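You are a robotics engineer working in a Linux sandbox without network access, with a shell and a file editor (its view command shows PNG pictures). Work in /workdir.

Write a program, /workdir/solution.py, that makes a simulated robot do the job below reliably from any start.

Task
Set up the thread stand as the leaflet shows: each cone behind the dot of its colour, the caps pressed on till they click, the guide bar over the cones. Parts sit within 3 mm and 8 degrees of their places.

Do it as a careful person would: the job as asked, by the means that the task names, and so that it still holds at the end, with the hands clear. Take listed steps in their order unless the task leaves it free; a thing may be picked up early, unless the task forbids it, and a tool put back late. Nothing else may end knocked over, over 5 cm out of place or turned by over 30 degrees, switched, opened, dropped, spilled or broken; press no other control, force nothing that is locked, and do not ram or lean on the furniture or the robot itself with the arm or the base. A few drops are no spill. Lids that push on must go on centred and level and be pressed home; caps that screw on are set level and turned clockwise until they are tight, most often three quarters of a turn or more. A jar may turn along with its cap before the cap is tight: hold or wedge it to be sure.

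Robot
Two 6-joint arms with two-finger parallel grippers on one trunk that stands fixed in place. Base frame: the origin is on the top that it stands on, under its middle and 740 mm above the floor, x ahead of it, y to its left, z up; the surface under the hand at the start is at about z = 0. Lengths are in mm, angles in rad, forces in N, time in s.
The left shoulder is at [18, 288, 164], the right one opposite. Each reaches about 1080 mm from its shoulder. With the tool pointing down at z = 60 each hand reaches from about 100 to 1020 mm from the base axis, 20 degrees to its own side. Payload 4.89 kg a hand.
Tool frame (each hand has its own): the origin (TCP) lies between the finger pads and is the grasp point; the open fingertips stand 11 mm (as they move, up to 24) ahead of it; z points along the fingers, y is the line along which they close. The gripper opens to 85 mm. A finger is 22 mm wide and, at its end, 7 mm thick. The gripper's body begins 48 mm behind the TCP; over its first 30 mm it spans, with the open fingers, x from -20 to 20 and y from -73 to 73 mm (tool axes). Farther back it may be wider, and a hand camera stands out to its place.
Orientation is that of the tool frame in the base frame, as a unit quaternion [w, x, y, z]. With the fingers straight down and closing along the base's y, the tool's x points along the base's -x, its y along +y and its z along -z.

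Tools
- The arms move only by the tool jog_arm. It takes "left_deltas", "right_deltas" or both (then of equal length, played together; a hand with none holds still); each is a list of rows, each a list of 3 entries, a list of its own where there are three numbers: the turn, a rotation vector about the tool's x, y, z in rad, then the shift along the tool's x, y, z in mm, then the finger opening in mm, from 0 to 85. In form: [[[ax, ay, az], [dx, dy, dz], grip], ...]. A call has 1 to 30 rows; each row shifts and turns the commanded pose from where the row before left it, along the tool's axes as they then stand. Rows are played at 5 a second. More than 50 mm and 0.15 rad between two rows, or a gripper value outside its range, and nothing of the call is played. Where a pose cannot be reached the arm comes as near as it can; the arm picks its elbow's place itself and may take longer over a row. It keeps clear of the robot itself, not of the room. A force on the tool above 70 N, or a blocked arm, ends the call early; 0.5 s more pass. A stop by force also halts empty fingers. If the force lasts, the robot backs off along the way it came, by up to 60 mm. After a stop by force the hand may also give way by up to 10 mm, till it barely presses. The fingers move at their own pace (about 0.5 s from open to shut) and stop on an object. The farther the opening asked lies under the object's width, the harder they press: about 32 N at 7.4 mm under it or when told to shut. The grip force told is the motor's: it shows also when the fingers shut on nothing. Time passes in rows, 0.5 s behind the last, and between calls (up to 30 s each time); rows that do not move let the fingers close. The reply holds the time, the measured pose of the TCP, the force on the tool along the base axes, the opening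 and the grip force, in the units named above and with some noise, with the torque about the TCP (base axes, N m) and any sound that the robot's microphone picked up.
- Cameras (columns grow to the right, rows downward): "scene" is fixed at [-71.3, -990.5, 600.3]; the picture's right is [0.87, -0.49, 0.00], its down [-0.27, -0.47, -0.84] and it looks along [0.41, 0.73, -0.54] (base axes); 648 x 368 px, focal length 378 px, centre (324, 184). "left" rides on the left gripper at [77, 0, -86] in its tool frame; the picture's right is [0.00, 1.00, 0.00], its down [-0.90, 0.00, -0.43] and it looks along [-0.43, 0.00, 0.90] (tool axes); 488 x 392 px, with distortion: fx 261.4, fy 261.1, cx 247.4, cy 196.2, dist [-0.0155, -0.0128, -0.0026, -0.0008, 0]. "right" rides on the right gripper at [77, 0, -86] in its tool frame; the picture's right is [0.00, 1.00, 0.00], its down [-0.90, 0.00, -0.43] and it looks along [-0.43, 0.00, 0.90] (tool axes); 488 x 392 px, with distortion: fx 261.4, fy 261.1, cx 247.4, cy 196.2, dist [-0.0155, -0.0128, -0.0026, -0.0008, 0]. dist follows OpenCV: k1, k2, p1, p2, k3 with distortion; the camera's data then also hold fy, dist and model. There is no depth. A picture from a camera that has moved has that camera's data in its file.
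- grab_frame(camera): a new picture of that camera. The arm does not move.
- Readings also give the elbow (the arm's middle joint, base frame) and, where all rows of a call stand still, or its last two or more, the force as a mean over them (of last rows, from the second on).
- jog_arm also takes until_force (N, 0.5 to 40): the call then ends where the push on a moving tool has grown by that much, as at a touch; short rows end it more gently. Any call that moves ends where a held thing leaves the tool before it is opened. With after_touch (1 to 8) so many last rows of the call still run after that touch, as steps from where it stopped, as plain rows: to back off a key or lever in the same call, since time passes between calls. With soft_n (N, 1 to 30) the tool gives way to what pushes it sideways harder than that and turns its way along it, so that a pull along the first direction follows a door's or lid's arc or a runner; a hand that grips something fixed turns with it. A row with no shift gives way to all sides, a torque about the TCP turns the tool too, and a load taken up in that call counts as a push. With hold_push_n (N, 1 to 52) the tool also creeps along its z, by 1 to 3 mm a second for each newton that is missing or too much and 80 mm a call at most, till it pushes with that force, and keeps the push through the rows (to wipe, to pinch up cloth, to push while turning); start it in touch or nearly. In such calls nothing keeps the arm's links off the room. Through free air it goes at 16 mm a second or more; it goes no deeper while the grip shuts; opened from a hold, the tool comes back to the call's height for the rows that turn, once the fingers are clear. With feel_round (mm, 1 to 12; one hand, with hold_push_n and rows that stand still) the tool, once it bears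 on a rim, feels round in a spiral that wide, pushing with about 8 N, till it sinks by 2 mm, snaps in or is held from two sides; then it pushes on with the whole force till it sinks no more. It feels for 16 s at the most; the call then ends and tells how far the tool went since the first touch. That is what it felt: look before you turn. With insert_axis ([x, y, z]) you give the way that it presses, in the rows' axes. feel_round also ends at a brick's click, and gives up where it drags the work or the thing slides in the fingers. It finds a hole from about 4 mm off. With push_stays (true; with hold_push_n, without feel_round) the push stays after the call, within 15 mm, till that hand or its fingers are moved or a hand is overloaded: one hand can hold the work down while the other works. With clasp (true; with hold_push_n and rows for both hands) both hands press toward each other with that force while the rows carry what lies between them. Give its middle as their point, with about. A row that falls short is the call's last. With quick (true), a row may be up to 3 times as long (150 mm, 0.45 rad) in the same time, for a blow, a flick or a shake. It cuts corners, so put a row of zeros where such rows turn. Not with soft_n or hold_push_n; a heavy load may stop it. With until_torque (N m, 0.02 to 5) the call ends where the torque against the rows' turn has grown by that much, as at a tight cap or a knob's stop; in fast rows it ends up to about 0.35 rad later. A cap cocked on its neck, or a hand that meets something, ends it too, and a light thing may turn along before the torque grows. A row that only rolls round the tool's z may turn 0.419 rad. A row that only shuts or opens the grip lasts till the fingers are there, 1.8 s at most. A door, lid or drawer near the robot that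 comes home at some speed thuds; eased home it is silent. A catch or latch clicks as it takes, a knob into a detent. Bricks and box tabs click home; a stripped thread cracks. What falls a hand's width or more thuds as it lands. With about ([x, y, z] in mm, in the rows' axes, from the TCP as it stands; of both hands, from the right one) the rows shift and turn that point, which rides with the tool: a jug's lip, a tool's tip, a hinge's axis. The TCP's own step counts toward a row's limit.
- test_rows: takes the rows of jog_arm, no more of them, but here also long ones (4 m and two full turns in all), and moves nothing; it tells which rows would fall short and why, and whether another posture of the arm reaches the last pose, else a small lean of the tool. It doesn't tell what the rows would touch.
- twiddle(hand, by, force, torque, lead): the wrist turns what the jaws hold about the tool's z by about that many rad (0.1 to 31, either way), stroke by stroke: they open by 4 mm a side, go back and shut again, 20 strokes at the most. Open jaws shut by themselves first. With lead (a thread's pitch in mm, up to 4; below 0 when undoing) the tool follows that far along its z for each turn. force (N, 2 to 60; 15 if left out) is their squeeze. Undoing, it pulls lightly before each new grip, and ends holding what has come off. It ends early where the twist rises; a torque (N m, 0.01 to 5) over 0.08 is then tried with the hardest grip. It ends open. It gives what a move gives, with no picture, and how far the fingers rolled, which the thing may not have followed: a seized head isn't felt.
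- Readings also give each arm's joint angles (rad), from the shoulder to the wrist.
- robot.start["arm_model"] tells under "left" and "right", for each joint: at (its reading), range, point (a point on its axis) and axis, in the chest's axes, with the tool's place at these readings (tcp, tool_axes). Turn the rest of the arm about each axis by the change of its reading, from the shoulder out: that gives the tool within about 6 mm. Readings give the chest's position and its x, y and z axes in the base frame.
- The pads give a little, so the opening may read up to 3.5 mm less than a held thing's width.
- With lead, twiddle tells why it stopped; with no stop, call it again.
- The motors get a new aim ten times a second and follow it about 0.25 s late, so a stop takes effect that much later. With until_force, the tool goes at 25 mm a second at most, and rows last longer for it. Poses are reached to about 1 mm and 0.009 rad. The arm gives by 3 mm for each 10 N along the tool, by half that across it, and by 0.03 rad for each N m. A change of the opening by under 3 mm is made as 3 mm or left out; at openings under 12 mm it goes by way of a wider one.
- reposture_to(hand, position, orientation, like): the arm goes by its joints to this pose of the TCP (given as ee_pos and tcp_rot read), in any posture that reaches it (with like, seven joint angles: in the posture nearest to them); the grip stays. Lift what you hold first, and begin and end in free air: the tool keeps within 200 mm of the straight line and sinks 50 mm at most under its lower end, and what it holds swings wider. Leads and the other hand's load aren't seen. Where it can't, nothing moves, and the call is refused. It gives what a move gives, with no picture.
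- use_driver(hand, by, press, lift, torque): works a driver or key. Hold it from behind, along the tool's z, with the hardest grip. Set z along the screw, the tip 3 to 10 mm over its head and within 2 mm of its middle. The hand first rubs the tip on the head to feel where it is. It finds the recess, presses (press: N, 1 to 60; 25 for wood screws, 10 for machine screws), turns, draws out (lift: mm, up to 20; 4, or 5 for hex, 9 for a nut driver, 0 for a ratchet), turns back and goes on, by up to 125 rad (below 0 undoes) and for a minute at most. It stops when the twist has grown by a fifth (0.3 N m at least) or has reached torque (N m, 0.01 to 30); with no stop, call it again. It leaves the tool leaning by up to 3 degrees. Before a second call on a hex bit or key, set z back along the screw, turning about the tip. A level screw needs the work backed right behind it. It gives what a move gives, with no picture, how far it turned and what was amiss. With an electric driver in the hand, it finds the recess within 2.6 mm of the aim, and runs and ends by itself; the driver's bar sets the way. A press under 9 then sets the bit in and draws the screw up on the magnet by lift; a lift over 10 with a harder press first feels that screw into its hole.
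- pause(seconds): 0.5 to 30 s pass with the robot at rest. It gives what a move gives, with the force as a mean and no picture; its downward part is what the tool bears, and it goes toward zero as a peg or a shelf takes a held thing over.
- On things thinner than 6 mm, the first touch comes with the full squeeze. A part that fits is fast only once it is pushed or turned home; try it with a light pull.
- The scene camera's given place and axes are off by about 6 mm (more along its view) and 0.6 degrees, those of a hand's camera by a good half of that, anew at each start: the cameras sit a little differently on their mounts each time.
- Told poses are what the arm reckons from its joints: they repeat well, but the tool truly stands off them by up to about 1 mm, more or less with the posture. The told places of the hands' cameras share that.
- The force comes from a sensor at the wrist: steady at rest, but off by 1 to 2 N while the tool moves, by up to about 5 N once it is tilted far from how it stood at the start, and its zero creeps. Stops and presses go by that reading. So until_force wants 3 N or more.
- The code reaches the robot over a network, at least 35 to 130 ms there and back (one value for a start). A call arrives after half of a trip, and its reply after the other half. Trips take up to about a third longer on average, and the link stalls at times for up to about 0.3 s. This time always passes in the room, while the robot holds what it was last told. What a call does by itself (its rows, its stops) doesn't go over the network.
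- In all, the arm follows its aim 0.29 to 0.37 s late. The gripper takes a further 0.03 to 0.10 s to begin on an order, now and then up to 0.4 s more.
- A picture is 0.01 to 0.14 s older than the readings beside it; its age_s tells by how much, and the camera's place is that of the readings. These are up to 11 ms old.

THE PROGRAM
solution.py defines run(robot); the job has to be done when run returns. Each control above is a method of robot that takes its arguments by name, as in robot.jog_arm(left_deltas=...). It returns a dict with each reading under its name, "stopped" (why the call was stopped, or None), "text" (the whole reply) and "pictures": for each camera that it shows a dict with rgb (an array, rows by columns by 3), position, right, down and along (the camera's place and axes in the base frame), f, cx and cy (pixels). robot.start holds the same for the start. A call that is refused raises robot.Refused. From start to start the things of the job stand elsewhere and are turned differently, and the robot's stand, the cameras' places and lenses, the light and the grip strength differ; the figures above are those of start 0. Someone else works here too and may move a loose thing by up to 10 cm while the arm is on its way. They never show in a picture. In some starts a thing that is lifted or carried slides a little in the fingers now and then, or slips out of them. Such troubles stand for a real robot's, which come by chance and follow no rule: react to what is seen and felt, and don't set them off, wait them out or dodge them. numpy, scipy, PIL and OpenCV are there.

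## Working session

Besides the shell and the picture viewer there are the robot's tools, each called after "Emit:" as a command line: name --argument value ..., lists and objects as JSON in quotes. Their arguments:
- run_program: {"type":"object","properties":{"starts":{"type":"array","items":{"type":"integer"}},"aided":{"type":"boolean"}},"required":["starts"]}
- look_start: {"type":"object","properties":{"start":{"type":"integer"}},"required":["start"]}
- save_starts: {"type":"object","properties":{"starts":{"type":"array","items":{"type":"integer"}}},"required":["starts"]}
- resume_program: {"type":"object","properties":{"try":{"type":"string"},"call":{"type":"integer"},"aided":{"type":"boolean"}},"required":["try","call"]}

Start 0 reads:
t: 0.0
left_ee_pos: [640.2, 96.2, 245.0]
left_tcp_rot: [0.0, -0.001, 1.0, -0.001]
left_contact_force: [0.0, 0.0, 0.0]
left_moment: [0.0, 0.0, 0.0]
left_width: 85.2
left_gripper_force: 0.0
left_joint angles: [0.305, 0.398, 0.0, 1.349, 1.747, 1.571, 0.307]
left_elbow: [215.1, 364.1, 556.1]
right_ee_pos: [522.6, -404.5, 337.2]
right_tcp_rot: [0.0, -0.001, 1.0, -0.001]
right_contact_force: [0.0, 0.0, 0.0]
right_moment: [0.0, 0.0, 0.0]
right_width: 85.2
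right_gripper_force: 0.1
right_joint angles: [-0.26, -0.115, 0.0, 1.705, 1.59, 1.573, -0.262]
right_elbow: [14.1, -401.0, 586.1]
chest position: [-0.1, -0.0, 164.1]
chest axes: [[1.0, 0.0004, 0.0], [-0.0004, 1.0, 0.0], [0.0, 0.0, 1.0]]
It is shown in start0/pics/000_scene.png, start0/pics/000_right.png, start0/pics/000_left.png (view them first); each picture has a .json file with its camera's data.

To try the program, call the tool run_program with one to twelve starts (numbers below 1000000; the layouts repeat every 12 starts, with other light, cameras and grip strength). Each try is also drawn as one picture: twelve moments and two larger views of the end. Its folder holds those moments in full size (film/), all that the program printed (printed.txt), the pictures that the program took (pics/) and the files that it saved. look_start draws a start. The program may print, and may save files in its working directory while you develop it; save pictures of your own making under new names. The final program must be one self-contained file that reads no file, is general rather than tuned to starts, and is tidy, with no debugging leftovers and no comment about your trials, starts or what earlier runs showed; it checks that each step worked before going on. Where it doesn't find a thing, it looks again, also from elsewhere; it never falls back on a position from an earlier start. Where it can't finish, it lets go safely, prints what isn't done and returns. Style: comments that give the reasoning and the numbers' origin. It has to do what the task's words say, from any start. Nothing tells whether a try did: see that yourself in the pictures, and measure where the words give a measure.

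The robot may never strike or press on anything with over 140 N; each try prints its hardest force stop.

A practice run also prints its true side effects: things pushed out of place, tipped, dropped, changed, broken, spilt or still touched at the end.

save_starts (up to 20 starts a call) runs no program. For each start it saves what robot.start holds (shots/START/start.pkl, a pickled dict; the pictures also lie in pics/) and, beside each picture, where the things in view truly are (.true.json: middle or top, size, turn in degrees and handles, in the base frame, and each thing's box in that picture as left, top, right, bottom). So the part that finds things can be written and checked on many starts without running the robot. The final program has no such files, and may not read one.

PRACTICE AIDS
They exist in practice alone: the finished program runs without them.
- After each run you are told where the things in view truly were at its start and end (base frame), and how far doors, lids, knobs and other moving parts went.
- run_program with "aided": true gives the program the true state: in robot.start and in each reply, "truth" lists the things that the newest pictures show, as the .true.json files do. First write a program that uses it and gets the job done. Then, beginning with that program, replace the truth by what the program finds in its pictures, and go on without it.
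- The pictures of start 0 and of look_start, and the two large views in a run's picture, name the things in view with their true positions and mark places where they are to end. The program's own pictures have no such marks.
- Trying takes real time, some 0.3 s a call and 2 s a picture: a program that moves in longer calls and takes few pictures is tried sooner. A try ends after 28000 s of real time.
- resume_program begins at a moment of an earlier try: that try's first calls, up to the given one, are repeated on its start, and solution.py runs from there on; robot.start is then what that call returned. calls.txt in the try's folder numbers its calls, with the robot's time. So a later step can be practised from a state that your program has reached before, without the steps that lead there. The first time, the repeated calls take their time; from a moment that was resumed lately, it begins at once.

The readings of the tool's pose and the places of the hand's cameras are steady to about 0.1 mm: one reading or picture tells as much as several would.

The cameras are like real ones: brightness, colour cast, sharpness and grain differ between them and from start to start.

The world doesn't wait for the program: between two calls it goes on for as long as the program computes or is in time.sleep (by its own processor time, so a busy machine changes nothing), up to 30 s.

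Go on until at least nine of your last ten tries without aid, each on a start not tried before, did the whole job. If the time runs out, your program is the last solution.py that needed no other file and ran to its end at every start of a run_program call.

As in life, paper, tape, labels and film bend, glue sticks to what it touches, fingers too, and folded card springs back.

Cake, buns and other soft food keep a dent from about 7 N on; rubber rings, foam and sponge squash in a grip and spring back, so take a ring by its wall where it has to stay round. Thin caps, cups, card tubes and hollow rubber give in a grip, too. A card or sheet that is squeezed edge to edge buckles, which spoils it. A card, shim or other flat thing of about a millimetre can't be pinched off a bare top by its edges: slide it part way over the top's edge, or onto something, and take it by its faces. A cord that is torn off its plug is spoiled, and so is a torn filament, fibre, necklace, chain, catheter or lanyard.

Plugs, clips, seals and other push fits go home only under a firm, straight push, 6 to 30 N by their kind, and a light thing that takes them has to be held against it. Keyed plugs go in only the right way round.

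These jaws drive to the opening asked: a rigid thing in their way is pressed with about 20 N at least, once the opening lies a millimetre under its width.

```bash
cd /workdir; ls -laR . | head -50; cat start0/pics/*.json; nproc; python3 -V; python3 -c "import cv2, scipy, numpy; print(cv2.__version__, scipy.__version__, numpy.__version__)"
```

```text
.:
total 16
drwxr-xr-x  4 agent agent 4096 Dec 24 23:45 .
drwxr-xr-x 22 root  root  4096 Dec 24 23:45 ..
drwxr-xr-x  2 agent agent 4096 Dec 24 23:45 pics
drwxr-xr-x  3 agent agent 4096 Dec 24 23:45 start0

./pics:
total 8
drwxr-xr-x 2 agent agent 4096 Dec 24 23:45 .
drwxr-xr-x 4 agent agent 4096 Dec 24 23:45 ..

./start0:
total 12
drwxr-xr-x 3 agent agent 4096 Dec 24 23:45 .
drwxr-xr-x 4 agent agent 4096 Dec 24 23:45 ..
drwxr-xr-x 2 agent agent 4096 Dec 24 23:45 pics

./start0/pics:
total 828
drwxr-xr-x 2 agent agent   4096 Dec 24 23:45 .
drwxr-xr-x 3 agent agent   4096 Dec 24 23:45 ..
-rw-r--r-- 1 agent agent    273 Jan  1  1970 000_left.json
-rw-r--r-- 1 agent agent 236905 Jan  1  1970 000_left.png
-rw-r--r-- 1 agent agent    276 Jan  1  1970 000_right.json
-rw-r--r-- 1 agent agent 241707 Jan  1  1970 000_right.png
-rw-r--r-- 1 agent agent    196 Jan  1  1970 000_scene.json
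-rw-r--r-- 1 agent agent 340810 Jan  1  1970 000_scene.png
{"position": [563.7, 96.2, 331.7], "right": [-0.0011, 1.0, -0.0008], "down": [0.9026, 0.0013, 0.4303], "along": [0.4303, -0.0002, -0.9026], "f": 261.4, "cx": 247.4, "cy": 196.2, "fy": 261.1, "dist": [-0.0155, -0.0128, -0.0026, -0.0008, 0], "model": "radial", "age_s": 0.04}{"position": [446.3, -404.7, 423.7], "right": [-0.0011, 1.0, -0.0014], "down": [0.9027, 0.0016, 0.4302], "along": [0.4302, -0.0008, -0.9027], "f": 261.4, "cx": 247.4, "cy": 196.2, "fy": 261.1, "dist": [-0.0155, -0.0128, -0.0026, -0.0008, 0], "model": "radial", "age_s": 0.043}{"position": [-71.3, -990.5, 600.3], "right": [0.8705, -0.4921, 0.0], "down": [-0.2677, -0.4735, -0.8391], "along": [0.4129, 0.7305, -0.5439], "f": 378.4, "cx": 324.0, "cy": 184.0, "age_s": 0.032}2
Python 3.13.15
4.12.0 1.16.1 2.3.5
```

View /workdir/start0/pics/000_scene.png

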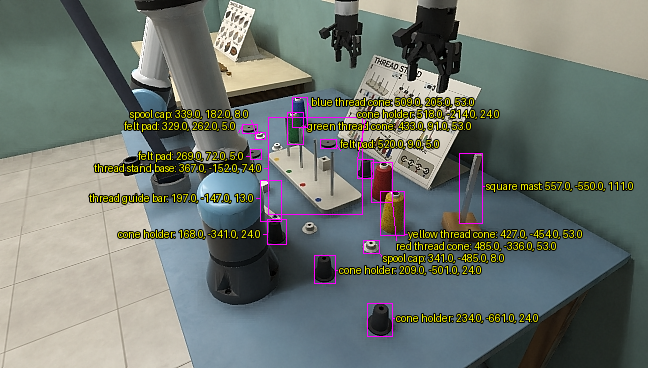

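View /workdir/start0/pics/000_right.png

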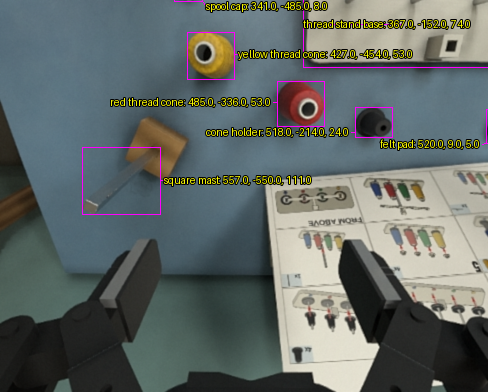

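View /workdir/start0/pics/000_left.png

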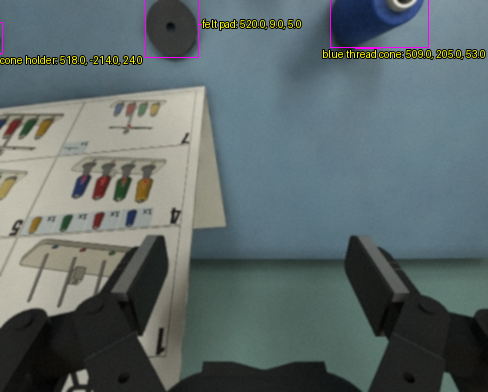

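Emit:
save_starts --starts '[0,1,2,3,4,5,6,7,8,9,10,11]'

```text
shots/0: start.pkl, pics/000_scene.true.json, pics/000_right.true.json, pics/000_left.true.json
shots/1: start.pkl, pics/000_scene.true.json, pics/000_right.true.json, pics/000_left.true.json
shots/2: start.pkl, pics/000_scene.true.json, pics/000_right.true.json, pics/000_left.true.json
shots/3: start.pkl, pics/000_scene.true.json, pics/000_right.true.json, pics/000_left.true.json
shots/4: start.pkl, pics/000_scene.true.json, pics/000_right.true.json, pics/000_left.true.json
shots/5: start.pkl, pics/000_scene.true.json, pics/000_right.true.json, pics/000_left.true.json
shots/6: start.pkl, pics/000_scene.true.json, pics/000_right.true.json, pics/000_left.true.json
shots/7: start.pkl, pics/000_scene.true.json, pics/000_right.true.json, pics/000_left.true.json
shots/8: start.pkl, pics/000_scene.true.json, pics/000_right.true.json, pics/000_left.true.json
shots/9: start.pkl, pics/000_scene.true.json, pics/000_right.true.json, pics/000_left.true.json
shots/10: start.pkl, pics/000_scene.true.json, pics/000_right.true.json, pics/000_left.true.json
shots/11: start.pkl, pics/000_scene.true.json, pics/000_right.true.json, pics/000_left.true.json
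```

Emit:
look_start --start 1

```text
t: 0.0
left_ee_pos: [637.7, 491.6, 243.7]
left_tcp_rot: [0.0, 0.0, 1.0, 0.0]
left_contact_force: [0.0, 0.0, 0.0]
left_moment: [0.0, 0.0, 0.0]
left_width: 85.3
left_gripper_force: 0.0
left_joint angles: [-0.356, 0.204, 0.0, 1.611, 1.815, 1.571, -0.356]
left_elbow: [142.9, 443.1, 579.8]
right_ee_pos: [474.1, -22.7, 278.0]
right_tcp_rot: [0.0, 0.0, 1.0, 0.0]
right_contact_force: [0.0, 0.0, 0.0]
right_moment: [0.0, 0.0, 0.0]
right_width: 85.3
right_gripper_force: 0.0
right_joint angles: [0.529, 0.168, 0.0, 1.566, 1.733, 1.571, 0.529]
right_elbow: [117.9, -378.2, 583.0]
chest position: [-0.1, 0.1, 164.0]
chest axes: [[1.0, 0.0, 0.0], [0.0, 1.0, 0.0], [0.0, 0.0, 1.0]]
pictures: runs/002_start1/pics/000_scene.png, runs/002_start1/pics/000_right.png, runs/002_start1/pics/000_left.png
```

```bash
cd /workdir; cat shots/0/pics/000_scene.true.json; echo; python3 -c "
import pickle
d=pickle.load(open('shots/0/start.pkl','rb'))
for k,v in d.items():
    if k=='pictures':
        for c,p in v.items(): print(c,{a:(b.shape if hasattr(b,'shape') and b.size>10 else b) for a,b in p.items()})
    else: print(k,repr(v))
"; ls shots/0/pics
```

```text
{"time_s": 0.0, "things": [{"name": "thread stand base", "centre": [367.0, -152.0, 74.0], "size": [356.0, 128.0, 149.0], "yaw": -89.0, "tilt": 0, "foot_top_z": [0.0, 149.0], "box": [268, 117, 362, 214]}, {"name": "felt pad", "centre": [329.0, 262.0, 5.0], "size": [54.0, 54.0, 9.0], "yaw": -35.0, "tilt": 0, "foot_top_z": [0.0, 9.0], "box": [242, 124, 257, 133]}, {"name": "cone holder", "centre": [168.0, -341.0, 24.0], "size": [46.0, 44.0, 47.0], "yaw": -46.0, "tilt": 0, "foot_top_z": [0.0, 47.0], "box": [267, 219, 286, 244]}, {"name": "yellow thread cone", "centre": [427.0, -454.0, 53.0], "size": [56.0,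 56.0, 105.0], "yaw": -82.0, "tilt": 0, "foot_top_z": [0.0, 105.0], "box": [380, 191, 404, 235]}, {"name": "felt pad", "centre": [269.0, 72.0, 5.0], "size": [54.0, 54.0, 9.0], "yaw": -94.0, "tilt": 0, "foot_top_z": [0.0, 9.0], "box": [250, 149, 261, 159]}, {"name": "cone holder", "centre": [209.0, -501.0, 24.0], "size": [46.0, 44.0, 47.0], "yaw": 82.0, "tilt": 0, "foot_top_z": [0.0, 47.0], "box": [314, 255, 335, 283]}, {"name": "green thread cone", "centre": [433.0, 91.0, 53.0], "size": [56.0, 56.0, 105.0], "yaw": -98.0, "tilt": 0, "foot_top_z": [0.0, 105.0], "box": [287, 112, 303, 144]}, {"name": "felt pad", "centre": [520.0, 9.0, 5.0], "size": [54.0, 54.0, 9.0], "yaw": -113.0, "tilt": 0, "foot_top_z": [0.0, 9.0], "box": [320, 139, 336, 148]}, {"name": "cone holder", "centre": [518.0, -214.0, 24.0], "size": [46.0, 44.0, 47.0], "yaw": 158.0, "tilt": 0, "foot_top_z": [0.0, 47.0], "box": [357, 159, 373, 178]}, {"name": "red thread cone", "centre": [485.0, -336.0, 53.0], "size": [56.0, 56.0, 105.0], "yaw": -86.0, "tilt": 0, "foot_top_z": [0.0, 105.0], "box": [371, 162, 392, 202]}, {"name": "cone holder", "centre": [234.0, -661.0, 24.0], "size": [46.0, 44.0, 47.0], "yaw": -59.0, "tilt": 0, "foot_top_z": [0.0, 47.0], "box": [367, 303, 392, 336]}, {"name": "blue thread cone", "centre": [509.0, 205.0, 53.0], "size": [56.0, 56.0, 105.0], "yaw": 41.0, "tilt": 0, "foot_top_z": [0.0, 105.0], "box": [292, 97, 307, 127]}, {"name": "square mast", "centre": [557.0, -550.0, 111.0], "size": [12.0, 12.0, 210.0], "yaw": -121.0, "tilt": 0, "foot_top_z": [6.0, 216.0], "box": [459, 153, 482, 223]}, {"name": "thread guide bar", "centre": [197.0, -147.0, 13.0], "size": [284.0, 75.0, 26.0], "yaw": -78.0, "tilt": 0, "foot_top_z": [0.0, 26.0], "box": [260, 180, 281, 221]}, {"name": "spool cap", "centre":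 [339.0, 182.0, 8.0], "size": [36.0, 36.0, 16.0], "yaw": -88.0, "tilt": 0, "foot_top_z": [0.0, 16.0], "box": [255, 132, 265, 139]}, {"name": "spool cap", "centre": [341.0, -485.0, 8.0], "size": [36.0, 36.0, 16.0], "yaw": 39.0, "tilt": 0, "foot_top_z": [0.0, 16.0], "box": [363, 240, 379, 253]}]}
stopped None
text 't: 0.0\nleft_ee_pos: [640.2, 96.2, 245.0]\nleft_tcp_rot: [0.0, -0.001, 1.0, -0.001]\nleft_contact_force: [0.0, 0.0, 0.0]\nleft_moment: [0.0, 0.0, 0.0]\nleft_width: 85.2\nleft_gripper_force: 0.0\nleft_joint angles: [0.305, 0.398, 0.0, 1.349, 1.747, 1.571, 0.307]\nleft_elbow: [215.1, 364.1, 556.1]\nright_ee_pos: [522.6, -404.5, 337.2]\nright_tcp_rot: [0.0, -0.001, 1.0, -0.001]\nright_contact_force: [0.0, 0.0, 0.0]\nright_moment: [0.0, 0.0, 0.0]\nright_width: 85.2\nright_gripper_force: 0.1\nright_joint angles: [-0.26, -0.115, 0.0, 1.705, 1.59, 1.573, -0.262]\nright_elbow: [14.1, -401.0, 586.1]\nchest position: [-0.1, -0.0, 164.1]\nchest axes: [[1.0, 0.0004, 0.0], [-0.0004, 1.0, 0.0], [0.0, 0.0, 1.0]]'
t 0.0
left_ee_pos [640.2, 96.2, 245.0]
left_tcp_rot [0.0, -0.001, 1.0, -0.001]
left_contact_force [0.0, 0.0, 0.0]
left_moment [0.0, 0.0, 0.0]
left_width 85.2
left_gripper_force 0.0
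left_joint angles [0.305, 0.398, 0.0, 1.349, 1.747, 1.571, 0.307]
left_elbow [215.1, 364.1, 556.1]
right_ee_pos [522.6, -404.5, 337.2]
right_tcp_rot [0.0, -0.001, 1.0, -0.001]
right_contact_force [0.0, 0.0, 0.0]
right_moment [0.0, 0.0, 0.0]
right_width 85.2
right_gripper_force 0.1
right_joint angles [-0.26, -0.115, 0.0, 1.705, 1.59, 1.573, -0.262]
right_elbow [14.1, -401.0, 586.1]
chest position [-0.1, -0.0, 164.1]
chest axes [[1.0, 0.0004, 0.0], [-0.0004, 1.0, 0.0], [0.0, 0.0, 1.0]]
scene {'position': array([ -71.3, -990.5,  600.3]), 'right': array([ 0.8705, -0.4921,  0.    ]), 'down': array([-0.2677, -0.4735, -0.8391]), 'along': array([ 0.4129,  0.7305, -0.5439]), 'f': 378.4, 'cx': 324.0, 'cy': 184.0, 'age_s': 0.032, 'rgb': (368, 648, 3)}
right {'position': array([ 446.3, -404.7,  423.7]), 'right': array([-0.0011,  1.    , -0.0014]), 'down': array([0.9027, 0.0016, 0.4302]), 'along': array([ 4.302e-01, -8.000e-04, -9.027e-01]), 'f': 261.4, 'cx': 247.4, 'cy': 196.2, 'fy': 261.1, 'dist': array([-0.0155, -0.0128, -0.0026, -0.0008,  0.    ]), 'model': 'radial', 'age_s': 0.043, 'rgb': (392, 488, 3)}
left {'position': array([563.7,  96.2, 331.7]), 'right': array([-1.1e-03,  1.0e+00, -8.0e-04]), 'down': array([0.9026, 0.0013, 0.4303]), 'along': array([ 4.303e-01, -2.000e-04, -9.026e-01]), 'f': 261.4, 'cx': 247.4, 'cy': 196.2, 'fy': 261.1, 'dist': array([-0.0155, -0.0128, -0.0026, -0.0008,  0.    ]), 'model': 'radial', 'age_s': 0.04, 'rgb': (392, 488, 3)}
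arm_model {'left': {'at': [0.30631, 0.39811, 0.0, 1.34862, 1.74777, 1.5701, 0.30718], 'range': [[-2.96706, 2.96706], [-1.65806, 1.95477], [0.0, 0.0], [0.03491, 2.86234], [-1.15192, 4.76475], [-2.96706, 2.96706], [-3.05433, 3.05433]], 'point': [[60.0, 420.0, 0.0], [18.4, 288.4, 0.0], [18.4, 288.4, 0.0], [215.0, 363.7, 391.8], [583.0, 247.3, 323.2], [544.7, 126.2, 323.2], [640.1, 96.0, 223.3]], 'axis': [[0.0, 0.0, -1.0], [0.3015, 0.9535, 0.0], [0.0, 0.0, 0.0], [0.3015, 0.9535, 0.0], [-0.3015, -0.9535, 0.0], [0.9535, -0.3015, 0.0011], [-0.0008, 0.001, 1.0]], 'slides': [False, False, False, False, False, False, False], 'tcp': [640.3, 95.8, 81.3], 'tool_axes': [[-1.0, -0.0009, -0.0008], [-0.0009, 1.0, -0.001], [0.0008, -0.001, -1.0]]}, 'right': {'at': [-0.26005, -0.11589, 0.0, 1.70519, 1.59034, 1.57219, -0.2611], 'range': [[-2.96706, 2.96706], [-1.65806, 1.95477], [0.0, 0.0], [0.03491, 2.86234], [-1.15192, 4.76475], [-2.96706, 2.96706], [-3.05433, 3.05433]], 'point': [[60.0, -420.0, 0.0], [95.5, -286.6, 0.0], [95.5, -286.6, 0.0], [14.3, -400.6, 422.2], [393.1, -501.4, 415.0], [425.7, -378.7, 415.0], [522.4, -404.6, 315.1]], 'axis': [[0.0, 0.0, 1.0], [0.2572, 0.9664, 0.0], [0.0, 0.0, 0.0], [0.2572, 0.9664, 0.0], [-0.2572, -0.9664, 0.0], [-0.9664, 0.2572, -0.0011], [0.0007, -0.0017, -1.0]], 'slides': [False, False, False, False, False, False, False], 'tcp': [522.5, -404.8, 173.0], 'tool_axes': [[-1.0, -0.0009, -0.0007], [-0.0009, 1.0, -0.0017], [0.0007, -0.0017, -1.0]]}}
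000_left.json
000_left.png
000_left.true.json
000_right.json
000_right.png
000_right.true.json
000_scene.json
000_scene.png
000_scene.true.json
```

View /workdir/runs/002_start1/pics/000_scene.png

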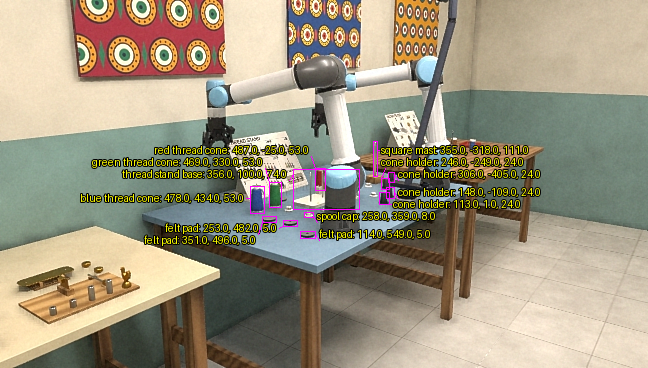

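```bash
cd /workdir; mkdir -p dev; python3 -c "
import pickle, numpy as np, cv2, json
ims=[]
for s in range(12):
    d=pickle.load(open(f'shots/{s}/start.pkl','rb'))
    print(s,d['left_ee_pos'],d['left_tcp_rot'],d['right_ee_pos'],d['right_tcp_rot'],d['chest position'])
    for c,p in d['pictures'].items(): print('  ',c,p['rgb'].shape,p['position'],p['along'],p['f'],p['cx'],p['cy'],p.get('dist'),p.get('model'))
    im=d['pictures']['scene']['rgb']
    ims.append(cv2.resize(im,(648,368)))
g=np.vstack([np.hstack(ims[i:i+3]) for i in range(0,12,3)])
cv2.imwrite('dev/scenes.png',g[...,::-1])
for s in range(12):
    T={}
    for c in ['scene','left','right']:
        for t in json.load(open(f'shots/{s}/pics/000_{c}.true.json'))['things']:
            T[(t['name'],tuple(t['centre']))]=t
    print('START',s)
    for k in sorted(T): t=T[k]; print('   ',t['name'],t['centre'],t['size'],t['yaw'],t['tilt'],t['foot_top_z'], {a:b for a,b in t.items() if a not in ('name','centre','size','yaw','tilt','foot_top_z','box')})
"
```

```text
0 [640.2, 96.2, 245.0] [0.0, -0.001, 1.0, -0.001] [522.6, -404.5, 337.2] [0.0, -0.001, 1.0, -0.001] [-0.1, -0.0, 164.1]
   scene (368, 648, 3) [ -71.3 -990.5  600.3] [ 0.4129  0.7305 -0.5439] 378.4 324.0 184.0 None None
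   right (392, 488, 3) [ 446.3 -404.7  423.7] [ 4.302e-01 -8.000e-04 -9.027e-01] 261.4 247.4 196.2 [-0.0155 -0.0128 -0.0026 -0.0008  0.    ] radial
   left (392, 488, 3) [563.7  96.2 331.7] [ 4.303e-01 -2.000e-04 -9.026e-01] 261.4 247.4 196.2 [-0.0155 -0.0128 -0.0026 -0.0008  0.    ] radial
1 [637.7, 491.6, 243.7] [0.0, 0.0, 1.0, 0.0] [474.1, -22.7, 278.0] [0.0, 0.0, 1.0, 0.0] [-0.1, 0.1, 164.0]
   scene (368, 648, 3) [-973.3 1912.9  607.8] [ 0.5767 -0.7839 -0.2301] 505.5 324.0 184.0 None None
   right (392, 488, 3) [397.1 -23.1 364.4] [ 4.302e-01 -2.000e-04 -9.027e-01] 261.4 247.4 196.2 [-0.0155 -0.0128 -0.0026 -0.0008  0.    ] radial
   left (392, 488, 3) [560.9 491.  330. ] [ 4.296e-01 -8.000e-04 -9.030e-01] 261.4 247.4 196.2 [-0.0155 -0.0128 -0.0026 -0.0008  0.    ] radial
2 [595.0, 210.2, 287.3] [0.0, 0.001, 1.0, -0.001] [489.7, -345.6, 329.8] [0.0, 0.0, 1.0, 0.0] [-0.0, -0.1, 164.0]
   scene (368, 648, 3) [ 86. 824. 557.] [ 0.3482 -0.7819 -0.5171] 389.2 324.0 184.0 None None
   right (392, 488, 3) [ 412.7 -346.   416.4] [ 4.306e-01 -1.000e-04 -9.025e-01] 261.4 247.4 196.2 [-0.0155 -0.0128 -0.0026 -0.0008  0.    ] radial
   left (392, 488, 3) [517.4 210.1 373.6] [ 0.4313 -0.0021 -0.9022] 261.4 247.4 196.2 [-0.0155 -0.0128 -0.0026 -0.0008  0.    ] radial
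3 [589.7, 220.8, 251.3] [0.001, 0.0, 1.0, -0.003] [540.5, -149.8, 302.1] [0.001, 0.0, 1.0, 0.0] [-0.2, 0.0, 164.1]
   scene (368, 648, 3) [  70.3   20.1 1163.5] [ 0.2625 -0.0192 -0.9647] 505.5 324.0 184.0 None None
   right (392, 488, 3) [ 463.8 -149.3  388.6] [ 4.314e-01 -5.000e-04 -9.022e-01] 261.4 247.4 196.2 [-0.0155 -0.0128 -0.0026 -0.0008  0.    ] radial
   left (392, 488, 3) [512.3 222.2 338. ] [ 0.4323 -0.0075 -0.9017] 261.4 247.4 196.2 [-0.0155 -0.0128 -0.0026 -0.0008  0.    ] radial
4 [549.3, 113.0, 250.5] [0.0, 0.0, 1.0, 0.0] [522.1, -400.7, 341.6] [0.0, -0.002, 1.0, 0.0] [0.1, -0.1, 163.9]
   scene (368, 648, 3) [  435.5 -1379.    462.9] [-0.1594  0.9479 -0.2758] 505.5 324.0 184.0 None None
   right (392, 488, 3) [ 445.4 -401.4  428.2] [ 0.4298  0.0014 -0.9029] 261.4 247.4 196.2 [-0.0155 -0.0128 -0.0026 -0.0008  0.    ] radial
   left (392, 488, 3) [472.6 112.4 337.2] [ 4.305e-01  8.000e-04 -9.026e-01] 261.4 247.4 196.2 [-0.0155 -0.0128 -0.0026 -0.0008  0.    ] radial
5 [519.1, 311.4, 266.6] [0.0, 0.0, 1.0, 0.0] [513.2, -226.7, 315.7] [0.0, 0.0, 1.0, 0.0] [0.0, 0.1, 164.0]
   scene (368, 648, 3) [ 110.4   67.5 1204.1] [ 0.1237 -0.0143 -0.9922] 372.7 324.0 184.0 None None
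   right (392, 488, 3) [ 436.5 -226.8  402.4] [ 4.289e-01 -2.000e-04 -9.033e-01] 261.4 247.4 196.2 [-0.0155 -0.0128 -0.0026 -0.0008  0.    ] radial
   left (392, 488, 3) [442.8 311.5 353.6] [ 4.285e-01  2.000e-04 -9.035e-01] 261.4 247.4 196.2 [-0.0155 -0.0128 -0.0026 -0.0008  0.    ] radial
6 [530.5, 182.4, 339.7] [0.001, -0.001, 1.0, 0.0] [479.7, -291.2, 298.2] [0.001, -0.001, 1.0, 0.0] [-0.1, 0.1, 164.0]
   scene (368, 648, 3) [112.5 801.8 480.2] [ 0.2555 -0.8615 -0.4389] 443.5 324.0 184.0 None None
   right (392, 488, 3) [ 402.2 -291.6  384.6] [ 0.4317 -0.001  -0.902 ] 261.4 247.4 196.2 [-0.0155 -0.0128 -0.0026 -0.0008  0.    ] radial
   left (392, 488, 3) [453.4 181.8 426.2] [ 0.4316 -0.0013 -0.902 ] 261.4 247.4 196.2 [-0.0155 -0.0128 -0.0026 -0.0008  0.    ] radial
7 [550.0, 111.4, 318.2] [0.001, 0.0, 1.0, 0.0] [508.9, -369.1, 329.6] [0.0, 0.0, 1.0, 0.0] [-0.2, 0.1, 163.8]
   scene (368, 648, 3) [  151.8 -1030.8   399.3] [ 0.155   0.9252 -0.3463] 453.3 324.0 184.0 None None
   right (392, 488, 3) [ 431.6 -369.6  416.3] [ 4.323e-01  6.000e-04 -9.018e-01] 261.4 247.4 196.2 [-0.0155 -0.0128 -0.0026 -0.0008  0.    ] radial
   left (392, 488, 3) [472.9 110.9 404.6] [ 4.329e-01 -7.000e-04 -9.015e-01] 261.4 247.4 196.2 [-0.0155 -0.0128 -0.0026 -0.0008  0.    ] radial
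8 [552.8, 94.3, 243.0] [0.0, 0.0, 1.0, 0.0] [477.3, -388.8, 323.1] [0.001, -0.001, 1.0, -0.002] [0.1, -0.0, 164.2]
   scene (368, 648, 3) [   7.3 -139.6 1179.1] [ 0.2003  0.0052 -0.9797] 396.3 324.0 184.0 None None
   right (392, 488, 3) [ 400.6 -388.2  410. ] [ 0.4323 -0.0024 -0.9018] 261.4 247.4 196.2 [-0.0155 -0.0128 -0.0026 -0.0008  0.    ] radial
   left (392, 488, 3) [476.   95.1 330. ] [ 4.309e-01 -2.000e-04 -9.024e-01] 261.4 247.4 196.2 [-0.0155 -0.0128 -0.0026 -0.0008  0.    ] radial
9 [498.7, 257.3, 301.9] [0.0, 0.0, 1.0, 0.0] [614.1, -308.9, 309.4] [-0.001, -0.001, 1.0, 0.001] [-0.1, 0.2, 164.0]
   scene (368, 648, 3) [110.1 858.6 530.9] [ 0.1829 -0.8553 -0.4848] 426.3 324.0 184.0 None None
   right (392, 488, 3) [ 537.6 -309.4  396.1] [ 0.4264  0.0029 -0.9045] 261.4 247.4 196.2 [-0.0155 -0.0128 -0.0026 -0.0008  0.    ] radial
   left (392, 488, 3) [422.  257.  388.3] [ 0.4286  0.0017 -0.9035] 261.4 247.4 196.2 [-0.0155 -0.0128 -0.0026 -0.0008  0.    ] radial
10 [551.4, 323.8, 250.6] [0.0, 0.0, 1.0, 0.0] [545.6, -129.5, 254.6] [0.0, -0.001, 1.0, 0.0] [0.1, -0.1, 164.0]
   scene (368, 648, 3) [-101.5  838.2  563.4] [ 0.3341 -0.8026 -0.4942] 455.1 324.0 184.0 None None
   right (392, 488, 3) [ 469.1 -129.7  341.4] [ 4.305e-01 -9.000e-04 -9.026e-01] 261.4 247.4 196.2 [-0.0155 -0.0128 -0.0026 -0.0008  0.    ] radial
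   left (392, 488, 3) [474.9 324.2 337.1] [ 0.4308 -0.0017 -0.9025] 261.4 247.4 196.2 [-0.0155 -0.0128 -0.0026 -0.0008  0.    ] radial
11 [595.4, 232.3, 310.2] [0.0, 0.0, 1.0, 0.0] [551.4, -255.3, 328.7] [0.0, -0.001, 1.0, 0.0] [0.0, -0.2, 163.9]
   scene (368, 648, 3) [  36.5 -979.3  545.6] [ 0.2234  0.8415 -0.4918] 413.1 324.0 184.0 None None
   right (392, 488, 3) [ 474.6 -256.2  415.4] [ 4.312e-01 -1.000e-04 -9.023e-01] 261.4 247.4 196.2 [-0.0155 -0.0128 -0.0026 -0.0008  0.    ] radial
   left (392, 488, 3) [518.6 231.6 396.7] [ 0.4311 -0.0013 -0.9023] 261.4 247.4 196.2 [-0.0155 -0.0128 -0.0026 -0.0008  0.    ] radial
START 0
    blue thread cone [509.0, 205.0, 53.0] [56.0, 56.0, 105.0] 41.0 0 [0.0, 105.0] {}
    cone holder [168.0, -341.0, 24.0] [46.0, 44.0, 47.0] -46.0 0 [0.0, 47.0] {}
    cone holder [209.0, -501.0, 24.0] [46.0, 44.0, 47.0] 82.0 0 [0.0, 47.0] {}
    cone holder [234.0, -661.0, 24.0] [46.0, 44.0, 47.0] -59.0 0 [0.0, 47.0] {}
    cone holder [518.0, -214.0, 24.0] [46.0, 44.0, 47.0] 158.0 0 [0.0, 47.0] {}
    felt pad [269.0, 72.0, 5.0] [54.0, 54.0, 9.0] -94.0 0 [0.0, 9.0] {}
    felt pad [329.0, 262.0, 5.0] [54.0, 54.0, 9.0] -35.0 0 [0.0, 9.0] {}
    felt pad [520.0, 9.0, 5.0] [54.0, 54.0, 9.0] -113.0 0 [0.0, 9.0] {}
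    green thread cone [433.0, 91.0, 53.0] [56.0, 56.0, 105.0] -98.0 0 [0.0, 105.0] {}
    red thread cone [485.0, -336.0, 53.0] [56.0, 56.0, 105.0] -86.0 0 [0.0, 105.0] {}
    spool cap [339.0, 182.0, 8.0] [36.0, 36.0, 16.0] -88.0 0 [0.0, 16.0] {}
    spool cap [341.0, -485.0, 8.0] [36.0, 36.0, 16.0] 39.0 0 [0.0, 16.0] {}
    square mast [557.0, -550.0, 111.0] [12.0, 12.0, 210.0] -121.0 0 [6.0, 216.0] {}
    thread guide bar [197.0, -147.0, 13.0] [284.0, 75.0, 26.0] -78.0 0 [0.0, 26.0] {}
    thread stand base [367.0, -152.0, 74.0] [356.0, 128.0, 149.0] -89.0 0 [0.0, 149.0] {}
    yellow thread cone [427.0, -454.0, 53.0] [56.0, 56.0, 105.0] -82.0 0 [0.0, 105.0] {}
START 1
    blue thread cone [478.0, 434.0, 53.0] [56.0, 56.0, 105.0] -143.0 0 [0.0, 105.0] {}
    cone holder [113.0, 1.0, 24.0] [46.0, 44.0, 47.0] -65.0 0 [0.0, 47.0] {}
    cone holder [148.0, -109.0, 24.0] [46.0, 44.0, 47.0] -95.0 0 [0.0, 47.0] {}
    cone holder [246.0, -249.0, 24.0] [46.0, 44.0, 47.0] -95.0 0 [0.0, 47.0] {}
    cone holder [306.0, -405.0, 24.0] [46.0, 44.0, 47.0] 149.0 0 [0.0, 47.0] {}
    felt pad [114.0, 549.0, 5.0] [54.0, 54.0, 9.0] 56.0 0 [0.0, 9.0] {}
    felt pad [253.0, 482.0, 5.0] [54.0, 54.0, 9.0] -179.0 0 [0.0, 9.0] {}
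    felt pad [351.0, 496.0, 5.0] [54.0, 54.0, 9.0] 3.0 0 [0.0, 9.0] {}
    felt pad [511.0, 243.0, 5.0] [54.0, 54.0, 9.0] -28.0 0 [0.0, 9.0] {}
    green thread cone [469.0, 330.0, 53.0] [56.0, 56.0, 105.0] -4.0 0 [0.0, 105.0] {}
    red thread cone [487.0, -25.0, 53.0] [56.0, 56.0, 105.0] -170.0 0 [0.0, 105.0] {}
    spool cap [258.0, 359.0, 8.0] [36.0, 36.0, 16.0] -124.0 0 [0.0, 16.0] {}
    spool cap [331.0, -221.0, 8.0] [36.0, 36.0, 16.0] -125.0 0 [0.0, 16.0] {}
    square mast [355.0, -318.0, 111.0] [12.0, 12.0, 210.0] -99.0 0 [6.0, 216.0] {}
    thread stand base [356.0, 100.0, 74.0] [356.0, 128.0, 149.0] -91.0 0 [0.0, 149.0] {}
    yellow thread cone [418.0, -219.0, 53.0] [56.0, 56.0, 105.0] -114.0 0 [0.0, 105.0] {}
START 2
    blue thread cone [479.0, 239.0, 53.0] [56.0, 56.0, 105.0] -146.0 0 [0.0, 105.0] {}
    cone holder [157.0, -282.0, 24.0] [46.0, 44.0, 47.0] 22.0 0 [0.0, 47.0] {}
    cone holder [382.0, -600.0, 24.0] [46.0, 44.0, 47.0] 108.0 0 [0.0, 47.0] {}
    cone holder [568.0, -470.0, 24.0] [46.0, 44.0, 47.0] 87.0 0 [0.0, 47.0] {}
    felt pad [130.0, 170.0, 5.0] [54.0, 54.0, 9.0] 11.0 0 [0.0, 9.0] {}
    felt pad [216.0, 361.0, 5.0] [54.0, 54.0, 9.0] -27.0 0 [0.0, 9.0] {}
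    felt pad [339.0, 287.0, 5.0] [54.0, 54.0, 9.0] -4.0 0 [0.0, 9.0] {}
    felt pad [545.0, 342.0, 5.0] [54.0, 54.0, 9.0] 83.0 0 [0.0, 9.0] {}
    green thread cone [501.0, 139.0, 53.0] [56.0, 56.0, 105.0] -80.0 0 [0.0, 105.0] {}
    red thread cone [425.0, -373.0, 53.0] [56.0, 56.0, 105.0] -80.0 0 [0.0, 105.0] {}
    spool cap [210.0, -389.0, 8.0] [36.0, 36.0, 16.0] -125.0 0 [0.0, 16.0] {}
    spool cap [251.0, 174.0, 8.0] [36.0, 36.0, 16.0] -109.0 0 [0.0, 16.0] {}
    square mast [395.0, -510.0, 111.0] [12.0, 12.0, 210.0] -98.0 0 [6.0, 216.0] {}
    thread guide bar [233.0, -58.0, 13.0] [284.0, 75.0, 26.0] -92.0 0 [0.0, 26.0] {}
    thread stand base [385.0, -101.0, 74.0] [356.0, 128.0, 149.0] -97.0 0 [0.0, 149.0] {}
    yellow thread cone [524.0, -378.0, 53.0] [56.0, 56.0, 105.0] -74.0 0 [0.0, 105.0] {}
START 3
    blue thread cone [545.0, 322.0, 53.0] [56.0, 56.0, 105.0] -123.0 0 [0.0, 105.0] {}
    cone holder [278.0, -373.0, 24.0] [46.0, 44.0, 47.0] -165.0 0 [0.0, 47.0] {}
    cone holder [390.0, -480.0, 24.0] [46.0, 44.0, 47.0] 33.0 0 [0.0, 47.0] {}
    cone holder [408.0, -201.0, 24.0] [46.0, 44.0, 47.0] 84.0 0 [0.0, 47.0] {}
    cone holder [449.0, -558.0, 24.0] [46.0, 44.0, 47.0] 130.0 0 [0.0, 47.0] {}
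    felt pad [159.0, 237.0, 5.0] [54.0, 54.0, 9.0] 75.0 0 [0.0, 9.0] {}
    felt pad [335.0, 412.0, 5.0] [54.0, 54.0, 9.0] 12.0 0 [0.0, 9.0] {}
    felt pad [511.0, 80.0, 5.0] [54.0, 54.0, 9.0] 2.0 0 [0.0, 9.0] {}
    green thread cone [429.0, 252.0, 53.0] [56.0, 56.0, 105.0] -160.0 0 [0.0, 105.0] {}
    red thread cone [510.0, -222.0, 53.0] [56.0, 56.0, 105.0] -74.0 0 [0.0, 105.0] {}
    spool cap [265.0, 264.0, 8.0] [36.0, 36.0, 16.0] -71.0 0 [0.0, 16.0] {}
    spool cap [412.0, -268.0, 8.0] [36.0, 36.0, 16.0] -91.0 0 [0.0, 16.0] {}
    square mast [526.0, -400.0, 111.0] [12.0, 12.0, 210.0] -122.0 0 [6.0, 216.0] {}
    thread guide bar [218.0, -77.0, 13.0] [284.0, 75.0, 26.0] -111.0 0 [0.0, 26.0] {}
    thread stand base [390.0, 21.0, 74.0] [356.0, 128.0, 149.0] -88.0 0 [0.0, 149.0] {}
    yellow thread cone [413.0, -355.0, 53.0] [56.0, 56.0, 105.0] -119.0 0 [0.0, 105.0] {}
START 4
    blue thread cone [453.0, 227.0, 53.0] [56.0, 56.0, 105.0] -117.0 0 [0.0, 105.0] {}
    cone holder [102.0, -134.0, 24.0] [46.0, 44.0, 47.0] 2.0 0 [0.0, 47.0] {}
    cone holder [149.0, -223.0, 24.0] [46.0, 44.0, 47.0] -60.0 0 [0.0, 47.0] {}
    cone holder [219.0, -437.0, 24.0] [46.0, 44.0, 47.0] -153.0 0 [0.0, 47.0] {}
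    cone holder [305.0, -543.0, 24.0] [46.0, 44.0, 47.0] 90.0 0 [0.0, 47.0] {}
    felt pad [130.0, -16.0, 5.0] [54.0, 54.0, 9.0] 55.0 0 [0.0, 9.0] {}
    felt pad [195.0, 128.0, 5.0] [54.0, 54.0, 9.0] -126.0 0 [0.0, 9.0] {}
    felt pad [219.0, 363.0, 5.0] [54.0, 54.0, 9.0] 121.0 0 [0.0, 9.0] {}
    felt pad [402.0, 323.0, 5.0] [54.0, 54.0, 9.0] 38.0 0 [0.0, 9.0] {}
    green thread cone [431.0, 144.0, 53.0] [56.0, 56.0, 105.0] -91.0 0 [0.0, 105.0] {}
    red thread cone [402.0, -352.0, 53.0] [56.0, 56.0, 105.0] -87.0 0 [0.0, 105.0] {}
    spool cap [323.0, 206.0, 8.0] [36.0, 36.0, 16.0] -91.0 0 [0.0, 16.0] {}
    square mast [549.0, -515.0, 111.0] [12.0, 12.0, 210.0] -59.0 0 [6.0, 216.0] {}
    thread guide bar [245.0, -100.0, 13.0] [284.0, 75.0, 26.0] -90.0 0 [0.0, 26.0] {}
    thread stand base [379.0, -84.0, 74.0] [356.0, 128.0, 149.0] -85.0 0 [0.0, 149.0] {}
    yellow thread cone [505.0, -403.0, 53.0] [56.0, 56.0, 105.0] -96.0 0 [0.0, 105.0] {}
START 5
    blue thread cone [426.0, 304.0, 53.0] [56.0, 56.0, 105.0] -54.0 0 [0.0, 105.0] {}
    cone holder [76.0, -256.0, 24.0] [46.0, 44.0, 47.0] -20.0 0 [0.0, 47.0] {}
    cone holder [182.0, -352.0, 24.0] [46.0, 44.0, 47.0] -81.0 0 [0.0, 47.0] {}
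    cone holder [244.0, -234.0, 24.0] [46.0, 44.0, 47.0] 10.0 0 [0.0, 47.0] {}
    cone holder [568.0, -337.0, 24.0] [46.0, 44.0, 47.0] 134.0 0 [0.0, 47.0] {}
    felt pad [122.0, 3.0, 5.0] [54.0, 54.0, 9.0] -97.0 0 [0.0, 9.0] {}
    felt pad [122.0, 147.0, 5.0] [54.0, 54.0, 9.0] 133.0 0 [0.0, 9.0] {}
    felt pad [209.0, 428.0, 5.0] [54.0, 54.0, 9.0] -164.0 0 [0.0, 9.0] {}
    felt pad [362.0, 475.0, 5.0] [54.0, 54.0, 9.0] -15.0 0 [0.0, 9.0] {}
    green thread cone [518.0, 266.0, 53.0] [56.0, 56.0, 105.0] -72.0 0 [0.0, 105.0] {}
    red thread cone [493.0, -226.0, 53.0] [56.0, 56.0, 105.0] -10.0 0 [0.0, 105.0] {}
    spool cap [328.0, 365.0, 8.0] [36.0, 36.0, 16.0] -77.0 0 [0.0, 16.0] {}
    square mast [452.0, -405.0, 111.0] [12.0, 12.0, 210.0] -106.0 0 [6.0, 216.0] {}
    thread guide bar [256.0, 26.0, 13.0] [284.0, 75.0, 26.0] -90.0 0 [0.0, 26.0] {}
    thread stand base [420.0, 6.0, 74.0] [356.0, 128.0, 149.0] -83.0 0 [0.0, 149.0] {}
    yellow thread cone [414.0, -315.0, 53.0] [56.0, 56.0, 105.0] -95.0 0 [0.0, 105.0] {}
START 6
    blue thread cone [367.0, 276.0, 53.0] [56.0, 56.0, 105.0] -96.0 0 [0.0, 105.0] {}
    cone holder [120.0, -255.0, 24.0] [46.0, 44.0, 47.0] 85.0 0 [0.0, 47.0] {}
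    cone holder [210.0, -323.0, 24.0] [46.0, 44.0, 47.0] 38.0 0 [0.0, 47.0] {}
    cone holder [219.0, -469.0, 24.0] [46.0, 44.0, 47.0] 24.0 0 [0.0, 47.0] {}
    cone holder [439.0, -78.0, 24.0] [46.0, 44.0, 47.0] -1.0 0 [0.0, 47.0] {}
    felt pad [128.0, 210.0, 5.0] [54.0, 54.0, 9.0] 166.0 0 [0.0, 9.0] {}
    felt pad [193.0, 332.0, 5.0] [54.0, 54.0, 9.0] 30.0 0 [0.0, 9.0] {}
    felt pad [493.0, 270.0, 5.0] [54.0, 54.0, 9.0] -90.0 0 [0.0, 9.0] {}
    green thread cone [474.0, 65.0, 53.0] [56.0, 56.0, 105.0] 0.0 0 [0.0, 105.0] {}
    red thread cone [390.0, -315.0, 53.0] [56.0, 56.0, 105.0] -105.0 0 [0.0, 105.0] {}
    spool cap [286.0, 271.0, 8.0] [36.0, 36.0, 16.0] -107.0 0 [0.0, 16.0] {}
    spool cap [288.0, -358.0, 8.0] [36.0, 36.0, 16.0] -106.0 0 [0.0, 16.0] {}
    square mast [370.0, -471.0, 111.0] [12.0, 12.0, 210.0] -101.0 0 [6.0, 216.0] {}
    thread guide bar [160.0, -34.0, 13.0] [284.0, 75.0, 26.0] -91.0 0 [0.0, 26.0] {}
    thread stand base [330.0, -50.0, 74.0] [356.0, 128.0, 149.0] -90.0 0 [0.0, 149.0] {}
    yellow thread cone [494.0, -355.0, 53.0] [56.0, 56.0, 105.0] -93.0 0 [0.0, 105.0] {}
START 7
    blue thread cone [506.0, 237.0, 53.0] [56.0, 56.0, 105.0] -103.0 0 [0.0, 105.0] {}
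    cone holder [137.0, -282.0, 24.0] [46.0, 44.0, 47.0] -80.0 0 [0.0, 47.0] {}
    cone holder [187.0, -541.0, 24.0] [46.0, 44.0, 47.0] -143.0 0 [0.0, 47.0] {}
    cone holder [262.0, -351.0, 24.0] [46.0, 44.0, 47.0] -131.0 0 [0.0, 47.0] {}
    cone holder [355.0, -549.0, 24.0] [46.0, 44.0, 47.0] 118.0 0 [0.0, 47.0] {}
    felt pad [265.0, 86.0, 5.0] [54.0, 54.0, 9.0] 100.0 0 [0.0, 9.0] {}
    felt pad [343.0, 265.0, 5.0] [54.0, 54.0, 9.0] 10.0 0 [0.0, 9.0] {}
    felt pad [426.0, 390.0, 5.0] [54.0, 54.0, 9.0] 5.0 0 [0.0, 9.0] {}
    green thread cone [485.0, 144.0, 53.0] [56.0, 56.0, 105.0] -97.0 0 [0.0, 105.0] {}
    red thread cone [448.0, -325.0, 53.0] [56.0, 56.0, 105.0] -85.0 0 [0.0, 105.0] {}
    spool cap [226.0, 188.0, 8.0] [36.0, 36.0, 16.0] -112.0 0 [0.0, 16.0] {}
    spool cap [335.0, -429.0, 8.0] [36.0, 36.0, 16.0] -58.0 0 [0.0, 16.0] {}
    square mast [447.0, -522.0, 111.0] [12.0, 12.0, 210.0] -92.0 0 [6.0, 216.0] {}
    thread guide bar [228.0, -143.0, 13.0] [284.0, 75.0, 26.0] -90.0 0 [0.0, 26.0] {}
    thread stand base [386.0, -96.0, 74.0] [356.0, 128.0, 149.0] -93.0 0 [0.0, 149.0] {}
    yellow thread cone [490.0, -423.0, 53.0] [56.0, 56.0, 105.0] -92.0 0 [0.0, 105.0] {}
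START 8
    blue thread cone [498.0, 231.0, 53.0] [56.0, 56.0, 105.0] -106.0 0 [0.0, 105.0] {}
    cone holder [112.0, -174.0, 24.0] [46.0, 44.0, 47.0] -90.0 0 [0.0, 47.0] {}
    cone holder [246.0, -408.0, 24.0] [46.0, 44.0, 47.0] 139.0 0 [0.0, 47.0] {}
    cone holder [410.0, -617.0, 24.0] [46.0, 44.0, 47.0] -1.0 0 [0.0, 47.0] {}
    cone holder [566.0, -271.0, 24.0] [46.0, 44.0, 47.0] 172.0 0 [0.0, 47.0] {}
    felt pad [44.0, 104.0, 5.0] [54.0, 54.0, 9.0] -94.0 0 [0.0, 9.0] {}
    felt pad [117.0, -12.0, 5.0] [54.0, 54.0, 9.0] -18.0 0 [0.0, 9.0] {}
    felt pad [174.0, 373.0, 5.0] [54.0, 54.0, 9.0] 126.0 0 [0.0, 9.0] {}
    felt pad [500.0, -32.0, 5.0] [54.0, 54.0, 9.0] -152.0 0 [0.0, 9.0] {}
    green thread cone [495.0, 110.0, 53.0] [56.0, 56.0, 105.0] -102.0 0 [0.0, 105.0] {}
    red thread cone [403.0, -327.0, 53.0] [56.0, 56.0, 105.0] -93.0 0 [0.0, 105.0] {}
    spool cap [405.0, 189.0, 8.0] [36.0, 36.0, 16.0] -59.0 0 [0.0, 16.0] {}
    square mast [369.0, -535.0, 111.0] [12.0, 12.0, 210.0] -90.0 0 [6.0, 216.0] {}
    thread guide bar [249.0, -16.0, 13.0] [284.0, 75.0, 26.0] -87.0 0 [0.0, 26.0] {}
    thread stand base [380.0, -100.0, 74.0] [356.0, 128.0, 149.0] -90.0 0 [0.0, 149.0] {}
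    yellow thread cone [462.0, -423.0, 53.0] [56.0, 56.0, 105.0] -81.0 0 [0.0, 105.0] {}
START 9
    blue thread cone [438.0, 381.0, 53.0] [56.0, 56.0, 105.0] 68.0 0 [0.0, 105.0] {}
    cone holder [82.0, -232.0, 24.0] [46.0, 44.0, 47.0] 85.0 0 [0.0, 47.0] {}
    cone holder [216.0, -396.0, 24.0] [46.0, 44.0, 47.0] 152.0 0 [0.0, 47.0] {}
    cone holder [524.0, -171.0, 24.0] [46.0, 44.0, 47.0] -143.0 0 [0.0, 47.0] {}
    cone holder [538.0, -405.0, 24.0] [46.0, 44.0, 47.0] -124.0 0 [0.0, 47.0] {}
    felt pad [241.0, 372.0, 5.0] [54.0, 54.0, 9.0] 172.0 0 [0.0, 9.0] {}
    felt pad [245.0, 212.0, 5.0] [54.0, 54.0, 9.0] -102.0 0 [0.0, 9.0] {}
    felt pad [248.0, 295.0, 5.0] [54.0, 54.0, 9.0] 1.0 0 [0.0, 9.0] {}
    green thread cone [446.0, 244.0, 53.0] [56.0, 56.0, 105.0] 122.0 0 [0.0, 105.0] {}
    red thread cone [436.0, -236.0, 53.0] [56.0, 56.0, 105.0] -79.0 0 [0.0, 105.0] {}
    spool cap [320.0, -345.0, 8.0] [36.0, 36.0, 16.0] -106.0 0 [0.0, 16.0] {}
    spool cap [330.0, 332.0, 8.0] [36.0, 36.0, 16.0] -123.0 0 [0.0, 16.0] {}
    square mast [399.0, -469.0, 111.0] [12.0, 12.0, 210.0] -75.0 0 [6.0, 216.0] {}
    thread guide bar [199.0, -31.0, 13.0] [284.0, 75.0, 26.0] -82.0 0 [0.0, 26.0] {}
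    thread stand base [371.0, -3.0, 74.0] [356.0, 128.0, 149.0] -90.0 0 [0.0, 149.0] {}
    yellow thread cone [529.0, -285.0, 53.0] [56.0, 56.0, 105.0] -65.0 0 [0.0, 105.0] {}
START 10
    blue thread cone [381.0, 274.0, 53.0] [56.0, 56.0, 105.0] -65.0 0 [0.0, 105.0] {}
    cone holder [176.0, -357.0, 24.0] [46.0, 44.0, 47.0] 95.0 0 [0.0, 47.0] {}
    cone holder [206.0, -573.0, 24.0] [46.0, 44.0, 47.0] 105.0 0 [0.0, 47.0] {}
    cone holder [497.0, -453.0, 24.0] [46.0, 44.0, 47.0] 0.0 0 [0.0, 47.0] {}
    felt pad [203.0, 309.0, 5.0] [54.0, 54.0, 9.0] 84.0 0 [0.0, 9.0] {}
    felt pad [289.0, 399.0, 5.0] [54.0, 54.0, 9.0] 112.0 0 [0.0, 9.0] {}
    felt pad [431.0, 397.0, 5.0] [54.0, 54.0, 9.0] -133.0 0 [0.0, 9.0] {}
    felt pad [486.0, 289.0, 5.0] [54.0, 54.0, 9.0] -118.0 0 [0.0, 9.0] {}
    green thread cone [485.0, 175.0, 53.0] [56.0, 56.0, 105.0] -107.0 0 [0.0, 105.0] {}
    leaflet [603.0, -143.0, 133.0] [420.0, 193.0, 265.0] -101.0 0 [0.0, 265.0] {}
    red thread cone [362.0, -288.0, 53.0] [56.0, 56.0, 105.0] -107.0 0 [0.0, 105.0] {}
    spool cap [279.0, 304.0, 8.0] [36.0, 36.0, 16.0] -95.0 0 [0.0, 16.0] {}
    spool cap [313.0, 188.0, 8.0] [36.0, 36.0, 16.0] -94.0 0 [0.0, 16.0] {}
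    thread stand base [338.0, -37.0, 74.0] [356.0, 128.0, 149.0] -98.0 0 [0.0, 149.0] {}
    yellow thread cone [393.0, -386.0, 53.0] [56.0, 56.0, 105.0] -109.0 0 [0.0, 105.0] {}
START 11
    blue thread cone [429.0, 233.0, 53.0] [56.0, 56.0, 105.0] -92.0 0 [0.0, 105.0] {}
    cone holder [192.0, -545.0, 24.0] [46.0, 44.0, 47.0] 21.0 0 [0.0, 47.0] {}
    cone holder [275.0, -226.0, 24.0] [46.0, 44.0, 47.0] 51.0 0 [0.0, 47.0] {}
    cone holder [534.0, -222.0, 24.0] [46.0, 44.0, 47.0] -67.0 0 [0.0, 47.0] {}
    felt pad [215.0, 320.0, 5.0] [54.0, 54.0, 9.0] 106.0 0 [0.0, 9.0] {}
    felt pad [299.0, 333.0, 5.0] [54.0, 54.0, 9.0] 162.0 0 [0.0, 9.0] {}
    felt pad [519.0, 268.0, 5.0] [54.0, 54.0, 9.0] 39.0 0 [0.0, 9.0] {}
    green thread cone [444.0, 143.0, 53.0] [56.0, 56.0, 105.0] -81.0 0 [0.0, 105.0] {}
    red thread cone [409.0, -319.0, 53.0] [56.0, 56.0, 105.0] -99.0 0 [0.0, 105.0] {}
    spool cap [262.0, 240.0, 8.0] [36.0, 36.0, 16.0] -117.0 0 [0.0, 16.0] {}
    spool cap [323.0, 185.0, 8.0] [36.0, 36.0, 16.0] -82.0 0 [0.0, 16.0] {}
    spool cap [387.0, -409.0, 8.0] [36.0, 36.0, 16.0] -91.0 0 [0.0, 16.0] {}
    square mast [566.0, -416.0, 111.0] [12.0, 12.0, 210.0] -121.0 0 [6.0, 216.0] {}
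    thread guide bar [235.0, -5.0, 13.0] [284.0, 75.0, 26.0] -101.0 0 [0.0, 26.0] {}
    thread stand base [406.0, -87.0, 74.0] [356.0, 128.0, 149.0] -90.0 0 [0.0, 149.0] {}
    yellow thread cone [460.0, -404.0, 53.0] [56.0, 56.0, 105.0] -84.0 0 [0.0, 105.0] {}
```

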